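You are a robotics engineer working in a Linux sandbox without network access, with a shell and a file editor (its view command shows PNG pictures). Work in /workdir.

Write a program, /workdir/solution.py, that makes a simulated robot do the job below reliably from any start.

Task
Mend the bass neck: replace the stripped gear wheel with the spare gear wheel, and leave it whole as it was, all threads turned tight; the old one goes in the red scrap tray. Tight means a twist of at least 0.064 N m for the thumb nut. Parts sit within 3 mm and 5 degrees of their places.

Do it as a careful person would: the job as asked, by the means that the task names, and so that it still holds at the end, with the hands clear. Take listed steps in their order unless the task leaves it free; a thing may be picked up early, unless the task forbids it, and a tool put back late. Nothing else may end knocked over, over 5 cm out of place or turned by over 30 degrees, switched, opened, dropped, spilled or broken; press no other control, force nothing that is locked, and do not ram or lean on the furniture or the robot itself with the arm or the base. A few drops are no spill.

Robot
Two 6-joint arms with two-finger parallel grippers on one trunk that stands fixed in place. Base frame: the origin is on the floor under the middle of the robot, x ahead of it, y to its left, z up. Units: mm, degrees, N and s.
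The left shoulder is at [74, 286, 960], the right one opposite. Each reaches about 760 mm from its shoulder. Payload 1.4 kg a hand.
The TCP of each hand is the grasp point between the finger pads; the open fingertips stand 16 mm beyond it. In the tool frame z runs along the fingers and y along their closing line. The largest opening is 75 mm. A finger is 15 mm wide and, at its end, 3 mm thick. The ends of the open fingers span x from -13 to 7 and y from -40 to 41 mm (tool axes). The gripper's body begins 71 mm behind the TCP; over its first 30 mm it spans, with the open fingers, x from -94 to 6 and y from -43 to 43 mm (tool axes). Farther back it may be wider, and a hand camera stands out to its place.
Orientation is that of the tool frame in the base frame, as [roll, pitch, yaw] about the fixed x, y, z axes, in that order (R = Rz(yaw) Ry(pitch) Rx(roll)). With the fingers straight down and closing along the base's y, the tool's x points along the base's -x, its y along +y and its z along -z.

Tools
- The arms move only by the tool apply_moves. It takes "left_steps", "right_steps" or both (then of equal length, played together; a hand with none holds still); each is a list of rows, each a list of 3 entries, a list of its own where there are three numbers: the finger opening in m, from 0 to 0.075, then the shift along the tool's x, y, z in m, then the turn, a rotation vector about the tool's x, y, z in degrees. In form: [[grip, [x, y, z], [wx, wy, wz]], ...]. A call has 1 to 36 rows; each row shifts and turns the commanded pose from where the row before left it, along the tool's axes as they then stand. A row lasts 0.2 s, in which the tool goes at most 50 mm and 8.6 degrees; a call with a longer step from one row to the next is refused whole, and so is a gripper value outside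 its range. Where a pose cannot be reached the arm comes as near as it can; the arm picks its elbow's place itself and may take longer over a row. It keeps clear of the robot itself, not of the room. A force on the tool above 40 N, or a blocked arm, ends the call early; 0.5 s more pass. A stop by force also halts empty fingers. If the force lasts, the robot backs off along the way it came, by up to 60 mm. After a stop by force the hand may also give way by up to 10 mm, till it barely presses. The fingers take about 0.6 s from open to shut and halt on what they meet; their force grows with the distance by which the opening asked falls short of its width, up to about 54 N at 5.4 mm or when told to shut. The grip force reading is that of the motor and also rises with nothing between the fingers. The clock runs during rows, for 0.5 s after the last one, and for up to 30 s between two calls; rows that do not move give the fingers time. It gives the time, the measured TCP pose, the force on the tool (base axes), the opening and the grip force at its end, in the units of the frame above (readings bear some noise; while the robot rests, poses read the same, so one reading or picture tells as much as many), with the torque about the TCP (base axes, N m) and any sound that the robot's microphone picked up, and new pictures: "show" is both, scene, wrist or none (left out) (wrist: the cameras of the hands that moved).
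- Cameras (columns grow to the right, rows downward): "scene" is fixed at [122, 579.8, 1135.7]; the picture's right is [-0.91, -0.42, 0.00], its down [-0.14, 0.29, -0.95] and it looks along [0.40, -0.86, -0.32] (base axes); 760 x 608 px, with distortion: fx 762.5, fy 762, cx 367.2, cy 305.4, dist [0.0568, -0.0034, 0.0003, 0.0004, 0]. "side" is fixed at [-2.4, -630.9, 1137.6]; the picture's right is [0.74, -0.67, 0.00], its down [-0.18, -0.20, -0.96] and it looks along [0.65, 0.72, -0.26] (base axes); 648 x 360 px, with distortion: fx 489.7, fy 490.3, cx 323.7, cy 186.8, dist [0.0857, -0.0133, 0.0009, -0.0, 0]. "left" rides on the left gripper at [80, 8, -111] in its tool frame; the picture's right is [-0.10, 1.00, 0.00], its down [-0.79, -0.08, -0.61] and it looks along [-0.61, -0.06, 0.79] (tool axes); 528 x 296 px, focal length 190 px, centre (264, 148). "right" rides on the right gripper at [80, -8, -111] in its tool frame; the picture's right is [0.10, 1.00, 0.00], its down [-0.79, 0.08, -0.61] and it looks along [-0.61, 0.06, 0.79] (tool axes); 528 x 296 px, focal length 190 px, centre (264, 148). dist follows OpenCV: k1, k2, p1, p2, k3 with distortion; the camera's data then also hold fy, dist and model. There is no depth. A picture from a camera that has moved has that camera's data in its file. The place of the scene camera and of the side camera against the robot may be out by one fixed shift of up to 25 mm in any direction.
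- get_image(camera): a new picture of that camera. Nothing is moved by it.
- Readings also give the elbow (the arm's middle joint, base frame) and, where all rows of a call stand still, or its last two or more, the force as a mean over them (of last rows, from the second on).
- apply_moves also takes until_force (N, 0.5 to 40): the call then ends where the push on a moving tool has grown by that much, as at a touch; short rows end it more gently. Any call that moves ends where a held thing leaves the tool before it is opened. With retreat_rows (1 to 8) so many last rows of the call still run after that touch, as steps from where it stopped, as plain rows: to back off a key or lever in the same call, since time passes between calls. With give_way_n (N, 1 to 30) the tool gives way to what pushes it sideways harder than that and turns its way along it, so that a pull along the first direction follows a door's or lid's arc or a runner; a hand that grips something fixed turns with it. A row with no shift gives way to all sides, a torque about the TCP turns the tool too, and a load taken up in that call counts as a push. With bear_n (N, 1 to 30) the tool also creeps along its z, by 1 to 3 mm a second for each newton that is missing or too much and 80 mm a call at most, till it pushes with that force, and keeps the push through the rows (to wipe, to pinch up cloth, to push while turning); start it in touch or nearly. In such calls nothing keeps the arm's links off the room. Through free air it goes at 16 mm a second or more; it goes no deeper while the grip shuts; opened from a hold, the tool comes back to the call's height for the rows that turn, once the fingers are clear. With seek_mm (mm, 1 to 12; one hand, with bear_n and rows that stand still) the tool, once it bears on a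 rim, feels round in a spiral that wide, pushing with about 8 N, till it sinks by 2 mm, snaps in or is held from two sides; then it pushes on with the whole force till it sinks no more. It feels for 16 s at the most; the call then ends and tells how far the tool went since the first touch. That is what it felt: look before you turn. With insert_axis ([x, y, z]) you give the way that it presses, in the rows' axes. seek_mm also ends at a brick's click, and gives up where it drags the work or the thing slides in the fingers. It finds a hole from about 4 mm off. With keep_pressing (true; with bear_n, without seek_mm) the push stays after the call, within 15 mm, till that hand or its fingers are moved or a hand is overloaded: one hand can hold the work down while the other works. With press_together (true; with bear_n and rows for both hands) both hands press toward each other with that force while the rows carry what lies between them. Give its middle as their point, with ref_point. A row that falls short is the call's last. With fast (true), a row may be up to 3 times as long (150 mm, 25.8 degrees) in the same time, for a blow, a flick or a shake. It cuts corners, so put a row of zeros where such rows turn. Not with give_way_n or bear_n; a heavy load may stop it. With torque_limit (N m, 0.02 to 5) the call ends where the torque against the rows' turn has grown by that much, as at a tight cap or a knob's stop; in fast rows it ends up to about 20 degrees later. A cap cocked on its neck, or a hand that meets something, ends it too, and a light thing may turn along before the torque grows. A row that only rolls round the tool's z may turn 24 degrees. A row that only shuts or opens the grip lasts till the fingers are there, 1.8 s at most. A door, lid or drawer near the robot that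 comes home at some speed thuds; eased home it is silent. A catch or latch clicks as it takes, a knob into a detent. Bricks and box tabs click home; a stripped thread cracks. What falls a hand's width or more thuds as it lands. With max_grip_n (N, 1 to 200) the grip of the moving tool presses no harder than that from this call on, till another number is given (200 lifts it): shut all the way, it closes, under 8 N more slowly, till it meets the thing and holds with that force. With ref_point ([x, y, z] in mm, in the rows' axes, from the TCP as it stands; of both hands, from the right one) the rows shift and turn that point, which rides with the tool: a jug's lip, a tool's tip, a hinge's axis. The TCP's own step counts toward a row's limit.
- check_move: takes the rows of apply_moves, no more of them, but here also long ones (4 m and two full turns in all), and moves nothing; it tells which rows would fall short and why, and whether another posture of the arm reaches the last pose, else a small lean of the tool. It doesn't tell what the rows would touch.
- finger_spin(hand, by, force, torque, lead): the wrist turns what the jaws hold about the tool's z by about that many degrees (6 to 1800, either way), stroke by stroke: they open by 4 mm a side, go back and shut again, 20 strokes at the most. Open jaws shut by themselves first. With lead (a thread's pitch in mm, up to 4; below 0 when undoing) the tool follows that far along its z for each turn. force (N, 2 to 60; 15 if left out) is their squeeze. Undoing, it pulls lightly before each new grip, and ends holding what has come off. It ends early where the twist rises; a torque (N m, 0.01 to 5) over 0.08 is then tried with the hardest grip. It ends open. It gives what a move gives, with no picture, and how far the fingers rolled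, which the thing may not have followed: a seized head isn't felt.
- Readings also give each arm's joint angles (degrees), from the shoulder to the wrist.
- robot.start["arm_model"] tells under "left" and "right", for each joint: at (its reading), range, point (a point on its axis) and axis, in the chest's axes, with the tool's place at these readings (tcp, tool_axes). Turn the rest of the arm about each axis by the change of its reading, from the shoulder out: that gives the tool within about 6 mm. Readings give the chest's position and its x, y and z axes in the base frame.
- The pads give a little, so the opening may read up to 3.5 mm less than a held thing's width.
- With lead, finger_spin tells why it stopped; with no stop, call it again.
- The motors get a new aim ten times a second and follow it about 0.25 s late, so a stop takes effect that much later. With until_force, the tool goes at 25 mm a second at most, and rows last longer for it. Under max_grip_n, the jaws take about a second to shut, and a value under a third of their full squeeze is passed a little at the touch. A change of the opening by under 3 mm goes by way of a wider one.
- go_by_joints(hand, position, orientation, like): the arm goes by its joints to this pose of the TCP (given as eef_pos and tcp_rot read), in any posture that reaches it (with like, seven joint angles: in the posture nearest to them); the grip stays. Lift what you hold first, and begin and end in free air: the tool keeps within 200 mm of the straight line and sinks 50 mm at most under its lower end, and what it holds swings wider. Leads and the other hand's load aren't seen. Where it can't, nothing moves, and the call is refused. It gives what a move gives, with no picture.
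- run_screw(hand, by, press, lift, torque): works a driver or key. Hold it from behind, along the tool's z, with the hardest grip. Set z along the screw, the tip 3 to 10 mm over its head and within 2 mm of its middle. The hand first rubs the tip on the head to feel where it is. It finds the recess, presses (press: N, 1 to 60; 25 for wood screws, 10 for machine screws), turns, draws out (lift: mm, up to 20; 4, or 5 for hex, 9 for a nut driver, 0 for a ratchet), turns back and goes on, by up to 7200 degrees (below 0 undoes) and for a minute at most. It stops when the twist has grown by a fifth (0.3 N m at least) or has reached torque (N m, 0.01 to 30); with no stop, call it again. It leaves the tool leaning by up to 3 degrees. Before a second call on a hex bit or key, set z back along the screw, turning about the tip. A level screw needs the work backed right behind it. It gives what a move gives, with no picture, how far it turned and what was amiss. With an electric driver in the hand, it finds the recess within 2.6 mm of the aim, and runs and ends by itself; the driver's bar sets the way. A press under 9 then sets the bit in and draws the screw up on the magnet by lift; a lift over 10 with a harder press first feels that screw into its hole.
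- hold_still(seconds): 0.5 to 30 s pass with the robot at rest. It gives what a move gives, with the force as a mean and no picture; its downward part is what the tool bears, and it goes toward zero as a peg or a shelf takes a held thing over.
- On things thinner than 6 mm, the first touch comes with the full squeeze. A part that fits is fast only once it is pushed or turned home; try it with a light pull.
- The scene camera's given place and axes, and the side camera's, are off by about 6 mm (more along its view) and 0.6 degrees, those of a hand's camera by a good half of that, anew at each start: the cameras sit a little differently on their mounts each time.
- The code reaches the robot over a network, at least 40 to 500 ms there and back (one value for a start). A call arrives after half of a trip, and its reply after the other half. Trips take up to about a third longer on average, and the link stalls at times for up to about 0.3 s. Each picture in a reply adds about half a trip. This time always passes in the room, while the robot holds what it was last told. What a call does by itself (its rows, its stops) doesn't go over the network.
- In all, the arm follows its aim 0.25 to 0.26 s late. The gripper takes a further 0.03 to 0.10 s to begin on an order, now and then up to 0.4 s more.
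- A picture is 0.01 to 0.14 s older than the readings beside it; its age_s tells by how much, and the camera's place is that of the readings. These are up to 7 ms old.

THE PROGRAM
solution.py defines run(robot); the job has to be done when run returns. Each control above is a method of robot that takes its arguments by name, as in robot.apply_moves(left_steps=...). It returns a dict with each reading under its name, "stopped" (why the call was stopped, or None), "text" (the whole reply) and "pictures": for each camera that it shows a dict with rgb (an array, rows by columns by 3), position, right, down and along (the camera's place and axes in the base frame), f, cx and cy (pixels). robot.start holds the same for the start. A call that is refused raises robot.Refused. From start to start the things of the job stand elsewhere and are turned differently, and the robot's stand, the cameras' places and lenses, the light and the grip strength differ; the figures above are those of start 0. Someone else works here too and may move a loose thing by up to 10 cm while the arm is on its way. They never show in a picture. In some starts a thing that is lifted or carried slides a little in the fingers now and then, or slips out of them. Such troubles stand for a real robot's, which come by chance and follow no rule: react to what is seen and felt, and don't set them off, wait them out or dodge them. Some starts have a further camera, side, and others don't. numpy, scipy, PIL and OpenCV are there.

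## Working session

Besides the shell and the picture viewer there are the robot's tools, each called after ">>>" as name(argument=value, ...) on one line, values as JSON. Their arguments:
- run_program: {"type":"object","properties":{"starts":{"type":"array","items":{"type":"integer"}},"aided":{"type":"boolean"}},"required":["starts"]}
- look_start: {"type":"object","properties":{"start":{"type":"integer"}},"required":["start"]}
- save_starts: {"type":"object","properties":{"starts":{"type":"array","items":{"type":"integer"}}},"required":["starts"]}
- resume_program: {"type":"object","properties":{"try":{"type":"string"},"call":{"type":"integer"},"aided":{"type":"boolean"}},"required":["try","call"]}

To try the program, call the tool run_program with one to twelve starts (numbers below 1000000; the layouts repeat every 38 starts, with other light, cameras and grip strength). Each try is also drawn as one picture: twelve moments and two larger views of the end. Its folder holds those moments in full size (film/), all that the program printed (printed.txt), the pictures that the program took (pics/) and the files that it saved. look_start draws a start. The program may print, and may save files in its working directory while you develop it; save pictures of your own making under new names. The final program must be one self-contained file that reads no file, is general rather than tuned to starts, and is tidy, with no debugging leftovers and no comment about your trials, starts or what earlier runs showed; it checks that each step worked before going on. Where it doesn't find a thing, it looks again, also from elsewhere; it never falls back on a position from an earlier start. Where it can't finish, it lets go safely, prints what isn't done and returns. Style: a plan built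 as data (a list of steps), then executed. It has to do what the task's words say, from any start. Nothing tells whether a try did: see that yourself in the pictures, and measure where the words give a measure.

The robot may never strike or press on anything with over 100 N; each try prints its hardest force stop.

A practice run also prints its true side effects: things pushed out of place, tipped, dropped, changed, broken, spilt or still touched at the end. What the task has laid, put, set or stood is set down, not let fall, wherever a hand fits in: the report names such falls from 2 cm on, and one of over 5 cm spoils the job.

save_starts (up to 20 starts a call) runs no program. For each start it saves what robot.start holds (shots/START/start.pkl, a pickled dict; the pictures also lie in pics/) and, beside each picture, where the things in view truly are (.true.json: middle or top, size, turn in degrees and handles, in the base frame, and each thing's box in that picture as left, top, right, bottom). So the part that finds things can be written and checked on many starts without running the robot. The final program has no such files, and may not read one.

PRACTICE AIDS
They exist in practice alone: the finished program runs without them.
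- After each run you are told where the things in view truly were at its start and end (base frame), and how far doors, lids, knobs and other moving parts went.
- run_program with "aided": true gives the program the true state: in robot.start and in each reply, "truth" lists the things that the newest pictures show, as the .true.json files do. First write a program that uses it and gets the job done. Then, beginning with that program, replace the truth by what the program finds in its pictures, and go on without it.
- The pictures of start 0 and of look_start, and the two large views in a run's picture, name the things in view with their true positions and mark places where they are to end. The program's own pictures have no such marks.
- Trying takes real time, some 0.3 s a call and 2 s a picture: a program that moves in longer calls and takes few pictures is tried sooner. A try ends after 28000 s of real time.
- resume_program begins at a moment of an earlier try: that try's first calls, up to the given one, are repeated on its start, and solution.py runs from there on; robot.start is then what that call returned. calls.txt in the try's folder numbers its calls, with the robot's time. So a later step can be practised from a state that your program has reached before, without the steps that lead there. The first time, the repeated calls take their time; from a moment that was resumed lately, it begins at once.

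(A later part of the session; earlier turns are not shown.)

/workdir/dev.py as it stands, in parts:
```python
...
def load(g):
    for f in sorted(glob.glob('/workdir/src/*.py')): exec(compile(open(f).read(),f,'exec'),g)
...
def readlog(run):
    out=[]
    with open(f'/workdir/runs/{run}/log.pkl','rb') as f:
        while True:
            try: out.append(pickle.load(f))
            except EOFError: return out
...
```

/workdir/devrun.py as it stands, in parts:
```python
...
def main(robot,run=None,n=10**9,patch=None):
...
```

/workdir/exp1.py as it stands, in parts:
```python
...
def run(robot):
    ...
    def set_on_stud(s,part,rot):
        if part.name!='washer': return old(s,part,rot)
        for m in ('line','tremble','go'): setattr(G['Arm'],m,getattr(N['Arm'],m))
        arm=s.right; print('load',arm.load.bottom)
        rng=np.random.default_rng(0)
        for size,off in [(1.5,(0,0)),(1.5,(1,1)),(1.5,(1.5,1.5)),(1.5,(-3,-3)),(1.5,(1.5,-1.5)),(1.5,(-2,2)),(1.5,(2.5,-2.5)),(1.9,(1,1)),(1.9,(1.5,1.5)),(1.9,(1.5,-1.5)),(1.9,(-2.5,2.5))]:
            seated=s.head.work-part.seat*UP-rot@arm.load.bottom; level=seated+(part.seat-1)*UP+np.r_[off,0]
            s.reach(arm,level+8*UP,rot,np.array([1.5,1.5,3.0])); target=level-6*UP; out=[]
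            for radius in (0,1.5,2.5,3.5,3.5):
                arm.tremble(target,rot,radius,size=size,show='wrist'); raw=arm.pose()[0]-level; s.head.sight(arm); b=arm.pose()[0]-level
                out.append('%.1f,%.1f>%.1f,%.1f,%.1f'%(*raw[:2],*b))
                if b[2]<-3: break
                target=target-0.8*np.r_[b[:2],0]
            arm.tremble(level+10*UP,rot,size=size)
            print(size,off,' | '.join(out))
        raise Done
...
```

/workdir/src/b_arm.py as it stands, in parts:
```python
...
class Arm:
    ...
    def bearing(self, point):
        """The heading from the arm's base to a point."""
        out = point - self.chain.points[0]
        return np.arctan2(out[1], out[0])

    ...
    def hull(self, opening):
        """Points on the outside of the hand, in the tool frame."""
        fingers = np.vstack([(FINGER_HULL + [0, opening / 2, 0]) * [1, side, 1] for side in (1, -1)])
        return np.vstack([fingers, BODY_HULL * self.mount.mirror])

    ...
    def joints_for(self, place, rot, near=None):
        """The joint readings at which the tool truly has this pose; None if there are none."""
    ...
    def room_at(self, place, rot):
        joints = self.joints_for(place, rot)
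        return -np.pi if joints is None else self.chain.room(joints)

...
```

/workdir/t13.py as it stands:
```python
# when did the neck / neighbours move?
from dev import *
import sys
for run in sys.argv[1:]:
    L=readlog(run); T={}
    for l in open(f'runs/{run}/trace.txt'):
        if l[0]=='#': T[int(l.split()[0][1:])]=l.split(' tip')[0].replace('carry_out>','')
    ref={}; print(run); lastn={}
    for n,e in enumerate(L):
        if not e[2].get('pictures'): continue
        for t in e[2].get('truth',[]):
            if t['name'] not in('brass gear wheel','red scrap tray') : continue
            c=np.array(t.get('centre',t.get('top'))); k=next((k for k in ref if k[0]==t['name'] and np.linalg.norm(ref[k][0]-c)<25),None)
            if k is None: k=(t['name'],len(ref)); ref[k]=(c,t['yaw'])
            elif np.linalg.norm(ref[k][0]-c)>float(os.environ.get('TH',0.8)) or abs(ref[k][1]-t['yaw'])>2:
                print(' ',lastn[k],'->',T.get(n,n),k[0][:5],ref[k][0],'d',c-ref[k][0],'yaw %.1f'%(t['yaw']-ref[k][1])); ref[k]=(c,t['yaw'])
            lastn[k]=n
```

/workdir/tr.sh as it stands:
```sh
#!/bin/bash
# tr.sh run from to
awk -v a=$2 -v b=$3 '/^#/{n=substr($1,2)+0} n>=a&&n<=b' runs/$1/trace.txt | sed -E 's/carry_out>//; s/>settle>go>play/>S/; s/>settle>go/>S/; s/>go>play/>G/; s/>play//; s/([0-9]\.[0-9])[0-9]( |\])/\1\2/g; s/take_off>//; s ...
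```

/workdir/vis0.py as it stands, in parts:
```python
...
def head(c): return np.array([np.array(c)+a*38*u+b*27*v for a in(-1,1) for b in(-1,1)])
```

```bash
cd /workdir; python3 t18.py 022_start45; ./tr.sh 022_start45 126 174 150; TH=1.2 python3 t13.py 022_start71 022_start57 022_start42 | cut -c1-160
```

```text
022_start45
  #108 lay_aside>travel>settle: thumb nut [384  -4 846] tilt 1
  #113 : thumb nut [382  -4 744] tilt 0
  #121 lay_aside>travel>settle: hrust washer [337  30 848] tilt 0
  #126 : hrust washer [336  30 742] tilt 0
  #169 lay_aside>travel>settle: d gear wheel [281  19 848] tilt 0
  #174 : d gear wheel [282  18 744] tilt 0
#127 t433 r lift_off>over_stud>travel>S tip [0.4 -0.3 25.3] h-49 l0 op 36.6 F [-1.0 0.3 -0.2] Tz 0.0 
#128 t437 r lift_off>over_stud>reach>S tip [0.3 -0.9 5.1] h-49 l0 op 36.6 F [0.8 0.4 -0.5] Tz -0.0 
#129 t441 r lift_off>over_stud>reach>S tip [-0.0 0.2 8.9] h-49 l0 op 36.6 F [0.3 -0.1 -0.5] Tz 0.0 
#130 t444 r lift_off>reach>S tip [-0.5 -0.3 -20.7] h-49 l0 op 36.6 F [1.5 1.1 -0.3] Tz -0.0 
#131 t448 r lift_off>reach>S tip [0.4 1.6 -17.4] h-49 l0 op 36.6 F [6.4 2.6 -0.3] Tz 0.0 
#132 t452 r lift_off>reach>S tip [0.3 -0.4 -20.3] h-49 l0 op 36.6 F [2.8 1.1 -0.7] Tz 0.0 
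#133 t453 r lift_off>close tip [-0.4 0.4 -20.3] h-49 l0 op 24.4 F [0.3 0.0 0.7] Tz 0.0 
#134 t456 r lift_off>go tip [-1.2 -0.1 -4.0] h-49 l1 op 4.8 F [-2.3 -0.3 -8.0] Tz 0.0 
== trying to take off the stripped gear wheel: the stripped gear wheel has left the fingers
#135 t457 r recover>open tip [-0.8 0.0 2.9] h-49 l1 op 29.8 F [2.1 0.5 -0.5] Tz -0.0 
#136 t458 r recover>rise>go tip [-1.4 0.3 27.8] h-49 l1 op 29.8 F [-0.1 0.0 -0.1] Tz 0.0 
#138 t464 r locate>views_of>travel>S tip [-1.1 0.9 48.3] h28 l0 op 75.0 F [1.1 0.3 0.1] Tz -0.0 
#139 t470 r locate>views_of>travel>S tip [17.0 8.1 49.8] h98 l0 op 75.0 F [5.3 3.8 0.0] Tz -0.0 
#140 t479 r locate>views_of>travel>S tip [32.9 18.6 49.8] h-42 l0 op 75.0 F [-1.7 -0.7 0.1] Tz -0.0 
#141 t480 r locate>views_of>travel>S tip [33.0 17.9 48.7] h-42 l0 op 75.0 F [-8.3 -3.2 -1.3] Tz -0.0 
#143 t484 r locate>views_of>travel>park>go tip [-196.0 -181.3 171.1] h-0 l5 op 75.0 F [0.2 0.4 0.9] Tz 0.0 
#144 t490 l locate>views_of>travel>S tip [-25.1 26.7 48.7] h-46 l15 op 75.0 F [-0.2 0.1 -0.6] Tz 0.0 
#145 t497 l locate>views_of>travel>S tip [-33.8 105.7 51.0] h23 l0 op 75.0 F [7.3 -4.9 0.8] Tz -0.0 
#146 t506 l locate>views_of>travel>S tip [-105.9 38.6 50.9] h-117 l0 op 75.0 F [-1.8 2.4 0.2] Tz -0.0 
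#147 t506 l locate>views_of>travel>S tip [-106.2 38.7 50.0] h-117 l0 op 75.0 F [1.3 -0.7 0.9] Tz -0.0 
#148 t512 l locate>views_of>travel>park>go tip [-197.2 398.2 171.2] h0 l5 op 75.0 F [1.1 -0.8 1.0] Tz 0.0 
#149 t517 r locate>views_of>travel>S tip [-58.4 -10.4 102.0] h30 l0 op 75.0 F [1.9 1.4 0.0] Tz 0.0 
#150 t523 r locate>views_of>travel>S tip [-39.6 58.5 89.6] h100 l0 op 75.0 F [0.1 -1.0 0.1] Tz 0.0 
#151 t531 r locate>views_of>travel>S tip [-18.2 -61.8 92.3] h-40 l0 op 75.0 F [-1.5 -0.6 -0.1] Tz 0.0 
#152 t532 r locate>views_of>travel>S tip [-17.9 -61.8 92.4] h-40 l0 op 75.0 F [0.0 -0.1 0.0] Tz -0.0 
#153 t538 r locate>views_of>travel>S tip [-138.6 99.3 88.5] h45 l0 op 75.0 F [1.0 0.9 0.7] Tz 0.0 
#154 t543 r locate>views_of>travel>S tip [15.4 0.5 93.4] h25 l15 op 75.0 F [1.6 0.9 1.1] Tz 0.0 
#155 t549 r locate>views_of>travel>S tip [-108.8 -181.0 89.8] h-20 l0 op 75.0 F [1.1 -0.5 0.3] Tz 0.0 
#156 t551 r locate>views_of>travel>park>go tip [-195.4 -181.1 170.7] h-0 l5 op 75.0 F [1.5 -0.2 1.2] Tz -0.0 
#157 t557 l locate>views_of>travel>S tip [10.7 228.4 89.3] h-95 l0 op 75.0 F [3.7 -2.6 2.0] Tz -0.0 
#158 t563 l locate>views_of>travel>S tip [-38.8 159.6 90.0] h-35 l0 op 75.0 F [-1.1 0.7 -0.2] Tz -0.0 
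#159 t570 l locate>views_of>travel>S tip [-18.9 178.5 91.5] h45 l0 op 75.0 F [-2.1 0.2 0.2] Tz -0.0 
#160 t576 l locate>views_of>travel>S tip [127.5 175.5 73.2] h-25 l25 op 75.0 F [5.4 -2.4 1.9] Tz -0.0 
#161 t581 l locate>views_of>travel>S tip [-137.8 249.3 90.2] h-30 l0 op 75.0 F [-0.5 0.7 0.0] Tz -0.0 
#162 t584 l lift_off>over_stud>travel>park>go tip [-194.8 398.3 171.3] h0 l5 op 75.0 F [2.0 -0.2 1.0] Tz 0.0 
#163 t590 r lift_off>over_stud>travel>S tip [-1.1 -1.1 23.8] h-49 l0 op 37.0 F [-1.1 -0.4 -0.2] Tz -0.0 
#164 t593 r lift_off>over_stud>reach>S tip [1.8 0.8 9.6] h-49 l0 op 37.0 F [1.1 -0.3 0.2] Tz -0.0 
#165 t597 r lift_off>reach>S tip [-0.3 -0.2 -20.2] h-49 l0 op 37.0 F [-0.6 0.2 0.2] Tz 0.0 
#166 t598 r lift_off>close tip [0.6 -0.9 -20.0] h-49 l0 op 24.4 F [-1.6 -0.5 -1.0] Tz 0.0 
#167 t601 r lift_off>go tip [-1.1 -0.2 9.6] h-49 l1 op 24.4 F [-6.2 -2.3 -0.9] Tz 0.0 
#168 t604 r lay_aside>travel>rise>go tip [-1.5 -0.9 25.4] h-49 l1 op 24.4 F [0.6 0.7 -0.8] Tz -0.0 
#169 t611 r lay_aside>travel>S tip [-151.2 124.9 24.3] h50 l0 op 24.4 F [0.0 0.0 -1.1] Tz -0.0 
#170 t615 r lay_aside>lower>S tip [-151.5 124.6 -64.9] h50 l0 op 24.4 F [-0.2 -1.4 -0.2] Tz 0.0 
#171 t618 r lay_aside>lower>go tip [-150.8 126.1 -80.0] h50 l0 op 24.4 F [-1.4 0.3 2.9] Tz -0.0 
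#172 t619 r lay_aside>lower>open tip [-150.5 126.5 -80.4] h50 l0 op 41.4 F [-0.6 -1.5 4.0] Tz 0.0 
#173 t622 r lay_aside>lower>rise>go tip [-150.5 125.3 25.0] h50 l1 op 41.4 F [1.1 0.3 -0.1] Tz 0.0 
== done: take off the stripped gear wheel
== trying to lay the stripped gear wheel in the red tray: the red tray is out of reach
022_start71
  244 -> #250 t892 r tighten>grip_nut>reach>settle>go brass [458.00 -114.00 805.00] d [-2.00 -3.00 0.00] yaw 0.0
  244 -> #250 t892 r tighten>grip_nut>reach>settle>go brass [496.00 -76.00 805.00] d [-2.00 -3.00 0.00] yaw 0.0
  244 -> #250 t892 r tighten>grip_nut>reach>settle>go brass [443.00 -23.00 805.00] d [-3.00 -3.00 0.00] yaw 0.0
022_start57
  211 -> #217 t720 r tighten>grip_nut>reach>settle>go brass [458.00 -114.00 805.00] d [-1.00 -3.00 0.00] yaw 0.0
  211 -> #217 t720 r tighten>grip_nut>reach>settle>go brass [496.00 -76.00 805.00] d [-2.00 -3.00 0.00] yaw 0.0
  211 -> #217 t720 r tighten>grip_nut>reach>settle>go brass [443.00 -23.00 805.00] d [-3.00 -2.00 0.00] yaw 0.0
022_start42
  91 -> #98 t374 r take_off>unscrew>grip_nut>reach>settle>go brass [496.00 -76.00 805.00] d [-1.00 -1.00 0.00] yaw 0.0
  91 -> #98 t374 r take_off>unscrew>grip_nut>reach>settle>go brass [443.00 -23.00 805.00] d [-1.00 -1.00 0.00] yaw 0.0
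  201 -> #202 t747 r put_on>start_thread>set_on_stud>tremble brass [458.00 -115.00 805.00] d [-1.00 -1.00 0.00] yaw 0.0
```

```bash
cd /workdir; python3 - <<'EOF'
from dev import *
L=readlog('022_start45')
print(L[134][2]['text'][:900]); print(L[134][1].keys(), len(L[134][1]['right_steps']))
for n in (133,137,138): print(n,[t for t in L[n][2].get('truth',[]) if 'stripped' in t['name']])
EOF
./tr.sh 022_start71 240 251 150; ./tr.sh 022_start57 208 218 150; ./tr.sh 022_start71 200 210 150; cat runs/022_start43/trace.txt | cut -c1-150 | head -8
```

```text
clock: 455.7
left_eef_pos: [214.6, 283.9, 1003.6]
left_tcp_rot: [-178.4, 1.6, -176.4]
left_contact_force: [0.7, 0.7, 0.9]
left_torque: [0.01, 0.0, 0.0]
left_opening: 75.0
left_gripper_force: 0.1
left_joint angles: [2.6, -17.3, 0.0, 113.5, 82.0, 88.6, 6.3]
left_elbow: [1.0, 302.9, 1211.9]
right_eef_pos: [440.2, -98.2, 835.2]
right_tcp_rot: [-178.8, -2.0, 132.7]
right_contact_force: [-2.3, -0.3, -8.0]
right_torque: [0.17, -0.01, 0.01]
right_opening: 4.8
right_gripper_force: 58.2
right_joint angles: [21.9, 45.7, 0.0, 74.3, 61.8, 88.6, 69.2]
right_elbow: [254.1, -222.0, 1144.2]
right joints allow a turn about the tool's z of: [40.0, -190.0]
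chest position: [0.2, 0.2, 960.1]
chest axes: [[1.0, 0.0, -0.0001], [0.0, 1.0, 0.0], [0.0001, 0.0, 1.0]]
dict_keys(['right_steps', 'show']) 10
133 [{'name': 'stripped gear wheel', 'centre': [440.0, -96.0, 805.0], 'size': [26.0, 26.0, 8.0], 'yaw': 135.0, 'tilt': 0, 'foot_top_z': [801.0, 809.0]}]
137 [{'name': 'stripped gear wheel', 'centre': [440.0, -96.0, 805.0], 'size': [26.0, 26.0, 8.0], 'yaw': 135.0, 'tilt': 0, 'foot_top_z': [801.0, 809.0]}]
138 [{'name': 'stripped gear wheel', 'centre': [440.0, -96.0, 805.0], 'size': [26.0, 26.0, 8.0], 'yaw': 135.0, 'tilt': 0, 'foot_top_z': [801.0, 809.0]}]
#240 t854 r start_thread>over_stud>travel>rise>go tip [-55.5 88.7 26.5] h44 l1 op 17.7 F [5.4 6.6 -0.5] Tz -0.0 
#241 t860 r start_thread>over_stud>travel>S tip [-0.1 -0.0 24.8] h125 l0 op 17.7 F [-1.1 -1.1 0.3] Tz 0.0 
#242 t864 r start_thread>over_stud>reach>S tip [-0.0 0.7 7.7] h125 l0 op 17.7 F [-2.0 -1.1 -0.7] Tz -0.0 
#243 t868 r start_thread>set_on_stud>reach>S tip [-0.4 1.3 7.3] h125 l0 op 17.7 F [0.5 0.4 0.0] Tz -0.0 
#244 t871 r start_thread>set_on_stud>tremble tip [-1.2 2.1 -1.7] h125 l0 op 17.7 F [0.8 -0.1 1.7] Tz 0.0 
#245 t878 r start_thread>swing tip [1.7 -2.7 -2.6] h-55 l1 op 17.7 F [0.6 -0.2 1.9] Tz 0.0 
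#246 t880 r start_thread>nut_is_loose>go tip [-1.4 -5.5 -0.7] h-55 l1 op 17.7 F [-5.1 -0.8 -9.3] Tz -0.0 
#247 t881 r start_thread>nut_is_loose>go tip [-1.0 -4.6 -1.6] h-55 l1 op 17.7 F [-1.2 -0.9 -2.1] Tz -0.0 
#248 t882 r start_thread>open tip [0.4 -2.6 -1.4] h-55 l1 op 33.7 F [1.3 0.3 -0.8] Tz 0.0 
== done: start the thumb nut
#249 t888 r tighten>swing tip [-1.4 -1.8 -1.7] h124 l0 op 33.7 F [1.0 -0.1 -0.4] Tz 0.0 
#250 t892 r tighten>grip_nut>reach>S tip [-1.2 0.9 0.5] h125 l0 op 33.7 F [-2.1 -0.7 0.3] Tz -0.0 
#251 t895 r tighten>grip_nut>reach>S tip [-0.8 -0.6 -0.1] h125 l0 op 33.7 F [-1.3 -0.7 -0.8] Tz -0.0 
#208 t690 r start_thread>over_stud>travel>S tip [0.6 -0.7 24.5] h125 l0 op 16.4 F [-0.9 -0.5 -0.5] Tz 0.0 
#209 t693 r start_thread>over_stud>reach>S tip [0.2 0.7 7.3] h126 l0 op 16.4 F [1.1 1.1 -0.2] Tz -0.0 
#210 t697 r start_thread>set_on_stud>reach>S tip [-1.3 2.4 9.2] h126 l0 op 16.4 F [0.2 -0.3 -0.1] Tz 0.0 
#211 t700 r start_thread>set_on_stud>tremble tip [-0.7 1.9 -2.4] h125 l0 op 16.4 F [-1.4 -0.8 2.9] Tz 0.0 
#212 t706 r start_thread>swing tip [1.6 -2.6 -3.1] h-54 l0 op 16.4 F [-1.1 -0.5 -0.9] Tz 0.0 
#213 t708 r start_thread>nut_is_loose>go tip [-1.4 -5.0 -1.2] h-54 l1 op 16.4 F [-5.0 -2.0 -9.3] Tz 0.0 
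#214 t709 r start_thread>nut_is_loose>go tip [-1.2 -4.0 -3.1] h-54 l1 op 16.6 F [-3.2 -2.6 -1.4] Tz -0.0 
#215 t710 r start_thread>open tip [-0.3 -4.7 -2.9] h-54 l1 op 33.6 F [-0.6 0.0 -0.3] Tz 0.0 
== done: start the thumb nut
#216 t716 r tighten>swing tip [0.7 -1.7 -3.3] h125 l0 op 33.6 F [5.2 4.0 -0.7] Tz -0.0 
#217 t720 r tighten>grip_nut>reach>S tip [0.1 -1.0 -3.1] h125 l0 op 33.6 F [1.2 0.2 -0.1] Tz 0.0 
#218 t723 r tighten>grip_nut>reach>S tip [-1.1 -1.9 -1.3] h126 l1 op 33.6 F [0.1 -0.3 -0.5] Tz -0.0 
#200 t732 r over_stud>reach>S tip [-0.4 0.5 7.5] h43 l0 op 39.4 F [-2.9 -2.8 -1.6] Tz 0.0 
== done: put on the spare gear wheel
#201 t734 r take>pick>travel>rise>go tip [-1.1 -1.4 24.0] h42 l1 op 39.4 F [0.7 0.6 -1.6] Tz 0.0 
#202 t738 r take>pick>travel>S tip [-104.0 21.3 24.4] h52 l0 op 34.5 F [-0.3 -0.7 -0.2] Tz 0.0 
#203 t742 r take>pick>S tip [-101.7 22.4 -57.4] h52 l0 op 34.5 F [0.4 -1.0 0.7] Tz -0.0 
#204 t749 r take>pick>tremble tip [-99.5 24.3 -82.4] h52 l0 op 34.3 F [-2.0 -1.7 3.4] Tz -0.0 
#205 t751 r take>pick>tremble tip [-99.6 24.4 -82.1] h52 l1 op 34.5 F [1.3 1.5 3.6] Tz 0.0 
#206 t753 r take>pick>tremble tip [-100.0 24.9 -82.3] h52 l2 op 34.5 F [-1.3 -0.3 5.3] Tz 0.0 
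#207 t755 r take>pick>tremble tip [-99.9 23.8 -82.1] h52 l3 op 34.5 F [0.9 2.2 3.1] Tz 0.0 
#208 t757 r take>pick>close tip [-100.5 23.0 -82.1] h52 l3 op 14.6 F [0.9 0.3 2.4] Tz -0.0 
#209 t759 r go tip [-101.1 21.4 -41.3] h53 l2 op 14.6 F [2.5 1.5 -1.4] Tz -0.0 
== trying to put on the washer: the washer sits badly in the fingers
#210 t761 r recover>rise>go tip [-102.9 18.7 25.7] h53 l2 op 14.6 F [-0.4 0.6 -1.3] Tz -0.0 
#0 t0 l __init__ tip [269.08 50.70 963.30] h-0 l0 op 74.9 gf 0 F [0.50 -0.30 0.50] Tz 0.04 
#0 t0 r __init__ tip [282.70 -174.90 992.20] h-0 l1 op 74.9 gf 0 F [-1.00 0.20 0.00] Tz 0.01 
#1 t3 l find_head>views_of>travel>park>go tip [242.79 301.36 985.06] h0 l5 op 74.9 gf 0 F [2.00 -0.80 2.00] Tz 0.00 
#2 t8 r find_head>views_of>travel>settle>go tip [379.36 -110.39 913.90] h30 l0 op 74.9 gf 0 F [-1.40 -0.40 -0.20] Tz 0.01 
== trying to find the tuner with the stripped gear wheel: the right arm can't reach [400.00 -40.00 920.00]
#3 t12 r find_head>views_of>travel>settle>go tip [380.83 -109.24 914.32] h30 l0 op 74.9 gf 0 F [1.60 0.70 1.20] Tz 0.01 
== trying to find the tuner with the stripped gear wheel: the right arm can't reach [400.00 -40.00 920.00]
#4 t17 r find_head>views_of>travel>settle>go tip [380.39 -110.54 913.86] h30 l0 op 74.9 gf 0 F [-1.30 -0.20 0.00] Tz -0.01 
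```

```bash
cd /workdir; cat > t19.py <<'EOF'
import sys; from devrun import *
g=G; DEG=g['DEG']
j=main(None,'022_start43',n=2); a=j.right
print(j.head.middle,np.degrees(a.error[:6]),a.error[12:])
for row in g['LOOKOUTS']['right']: q=a.joints_for(*g['pose_from'](row)); print(row,None if q is None else np.degrees(q))
j=main(None,'022_start45',n=174); a=j.left; print('tray',j.tray.floor,'work',j.head.work,np.degrees(a.error[:6]),a.error[12:])
for lean in (45,50,55,60):
    rot=g['pointing'](a.bearing(j.tray.floor),lean*DEG); place=j.tray.floor-rot@[6,0,16]
    print(lean,[ (dz,back,int(a.room_at(place+[0,0,dz]-back*np.r_[np.cos(a.bearing(place)),np.sin(a.bearing(place)),0],rot)/DEG)) for dz,back in((5,0),(30,0),(60,0),(105,0),(105,20),(105,40))],(a.hull(25)@rot[2]).min()-(rot@[6,0,16])[2])
EOF
python3 t19.py 2>&1 | grep -v trying
cat > t20.py <<'EOF'
import sys; from devrun import *
def patch(G,rec,jobs):
    R=G['Repair']; w=R.weigh_up
    def w2(s):
        b=s.right.load.bottom.copy(); r=w(s); print(rec.n,s.right.load.part.name[:6],'%.1f>%.1f'%(b[0],s.right.load.bottom[0]),end=' | '); return r
    R.weigh_up=w2; G['print']=lambda *a:None
import subprocess
main(None,sys.argv[1],patch=patch); print()
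EOF
for s in 71 57 38 40 42 44; do python3 t20.py 022_start$s; grep -c 'pick>tremble' runs/022_start$s/trace.txt; grep  'set_on_stud>tremble' runs/022_start$s/trace.txt | awk '{printf $1" "}'; echo; done
```

```text
end of log 3
[485.73 -107.56 818.58] [-0.82 -1.49 0.24 -2.94 -1.97 -0.50] [-17.14 -13.48 -10.60]
(380, -110, 930, 30, 0) [31.81 40.48 60.94 82.80 91.98 1.49]
(400, -40, 920, 100, 0) [43.00 51.79 43.55 88.87 91.98 -57.32]
(420, -160, 920, -40, 0) [17.76 38.08 67.15 78.99 91.98 57.44]
(300, 0, 920, 45, 0) [50.90 43.74 57.72 82.75 91.98 5.58]
(450, -100, 920, 25, 15) [28.48 41.03 61.57 66.63 92.67 3.07]
(330, -280, 920, -20, 0) [4.02 14.87 100.61 68.73 91.98 23.70]
end of log 175
tray [723.92 43.32 735.13] work [438.88 -98.83 813.13] [4.27 0.92 -1.28 -2.58 2.02 0.80] [10.43 23.37 -5.58]
45 [(5, 0, -180), (30, 0, -180), (60, 0, -180), (105, 0, -180), (105, 20, -180), (105, 40, 7)] 0.0
50 [(5, 0, -180), (30, 0, -180), (60, 0, -180), (105, 0, -180), (105, 20, 10), (105, 40, 34)] 0.0
55 [(5, 0, 18), (30, 0, 19), (60, 0, 17), (105, 0, 8), (105, 20, 33), (105, 40, 46)] 0.0
60 [(5, 0, 33), (30, 0, 34), (60, 0, 34), (105, 0, 32), (105, 20, 45), (105, 40, 56)] -13.272413359521648
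190 spare  2.6>3.9 | 209 washer 3.4>4.6 | 223 washer 2.1>3.0 | 239 thumb  2.2>2.5 | 
18
#195 #228 #244 
171 spare  0.9>2.5 | 188 washer 1.4>2.4 | 206 thumb  2.6>2.8 | 
8
#176 #193 #211 
158 spare  1.9>3.0 | 179 washer 1.3>2.0 | 196 thumb  1.2>3.8 | 
6
#165 #185 #201 
162 spare  -0.7>1.6 | 181 washer 1.5>2.3 | 198 thumb  1.7>2.2 | 
9
#167 #186 #203 
160 spare  1.2>2.6 | 179 washer 2.5>3.8 | 197 thumb  1.0>1.3 | 
10
#165 #184 #202 
153 spare  2.7>3.7 | 171 washer 2.1>3.1 | 190 thumb  -1.1>-0.5 | 
9
#158 #176 #195 
```

```bash
cd /workdir; ls; wc -l src/*.py; cat build.sh; cat stub.py; cat devrun.py
```

```text
__pycache__
build.sh
dev.py
devrun.py
exp1.py
exp2.py
exp3.py
exp4.py
exp5.py
exp6.py
fing.pkl
fing.py
fing2.py
fit4.pkl
good_v1.py
kin.py
lib0.py
m.png
mont.py
old
pics
runs
shots
solution.py
src
start0
stub.py
survey.py
t1.py
t10.py
t11.py
t12.py
t13.py
t14.py
t15.py
t16.py
t17.py
t18.py
t19.py
t2.py
t20.py
t3.py
t4.py
t5.py
t6.py
t7.py
t8.py
t9.py
tmp
tr.sh
vis0.py
  318 src/a_base.py
  228 src/b_arm.py
  139 src/c_head.py
  171 src/d_mat.py
  611 src/e_job.py
 1467 total
#!/bin/bash
cat src/a_base.py src/b_arm.py src/c_head.py src/d_mat.py src/e_job.py > solution.py
python3 -m pyflakes solution.py 2>/dev/null; python3 -c "import solution"; wc -l solution.py
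import sys; sys.path.insert(0,'/workdir')
from devrun import *
def run(robot): main(robot)
"""development wrapper: records calls, logs the estimate beside the truth"""
from dev import *
import traceback,time
G={}
load(G)
def main(robot,run=None,n=10**9,patch=None):
    rec=Rec(robot,run,n) if run else Rec(robot)
    f=open('trace.txt' if robot else '/workdir/tmp/trace.txt','w')
    Arm=G['Arm']; read=Arm.read; jobs=[]
    init=G['Repair'].__init__
    def init2(s,r): jobs.append(s); init(s,r)
    G['Repair'].__init__=init2
    def read2(s,reply):
        read(s,reply)
        st=[x.name for x in traceback.extract_stack() if x.filename.startswith('/workdir/src')][2:-1]
        j=jobs[-1]; H=getattr(j,'head',None); ref=H.work-np.array([0,0,0]) if H is not None and H.work is not None else np.zeros(3)
        p,M=s.pose(); sd=s.side
        f.write('#%d t%.0f %s %s tip %s h%.0f l%.0f op %.1f gf %.0f F %s Tz %.2f %s\n'%(rec.n,reply['clock'],sd[0],'>'.join(st),s.tips()-ref,G['heading_of'](M)/G['DEG'],np.degrees(np.arccos(min(1,-M[2,2]))),s.opening,reply[sd+'_gripper_force'],np.array(reply[sd+'_contact_force']),s.twist,extra(reply)[:200] if rec.n else ''));f.flush()
    Arm.read=read2
    def pr(*a):
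        t=' '.join(map(str,a)); f.write('== '+t+'\n'); f.flush()
        if not t.startswith('done:'): print('#%d'%rec.n,t)
    G['print']=pr
    G['note']=lambda *a:(f.write('   '+' '.join(map(str,a))+'\n'),f.flush())
    if patch: patch(G,rec,jobs)
    t0=time.time()
    try: G['run'](rec)
    except EndOfLog: print('end of log',rec.n)
    return jobs[-1]
```

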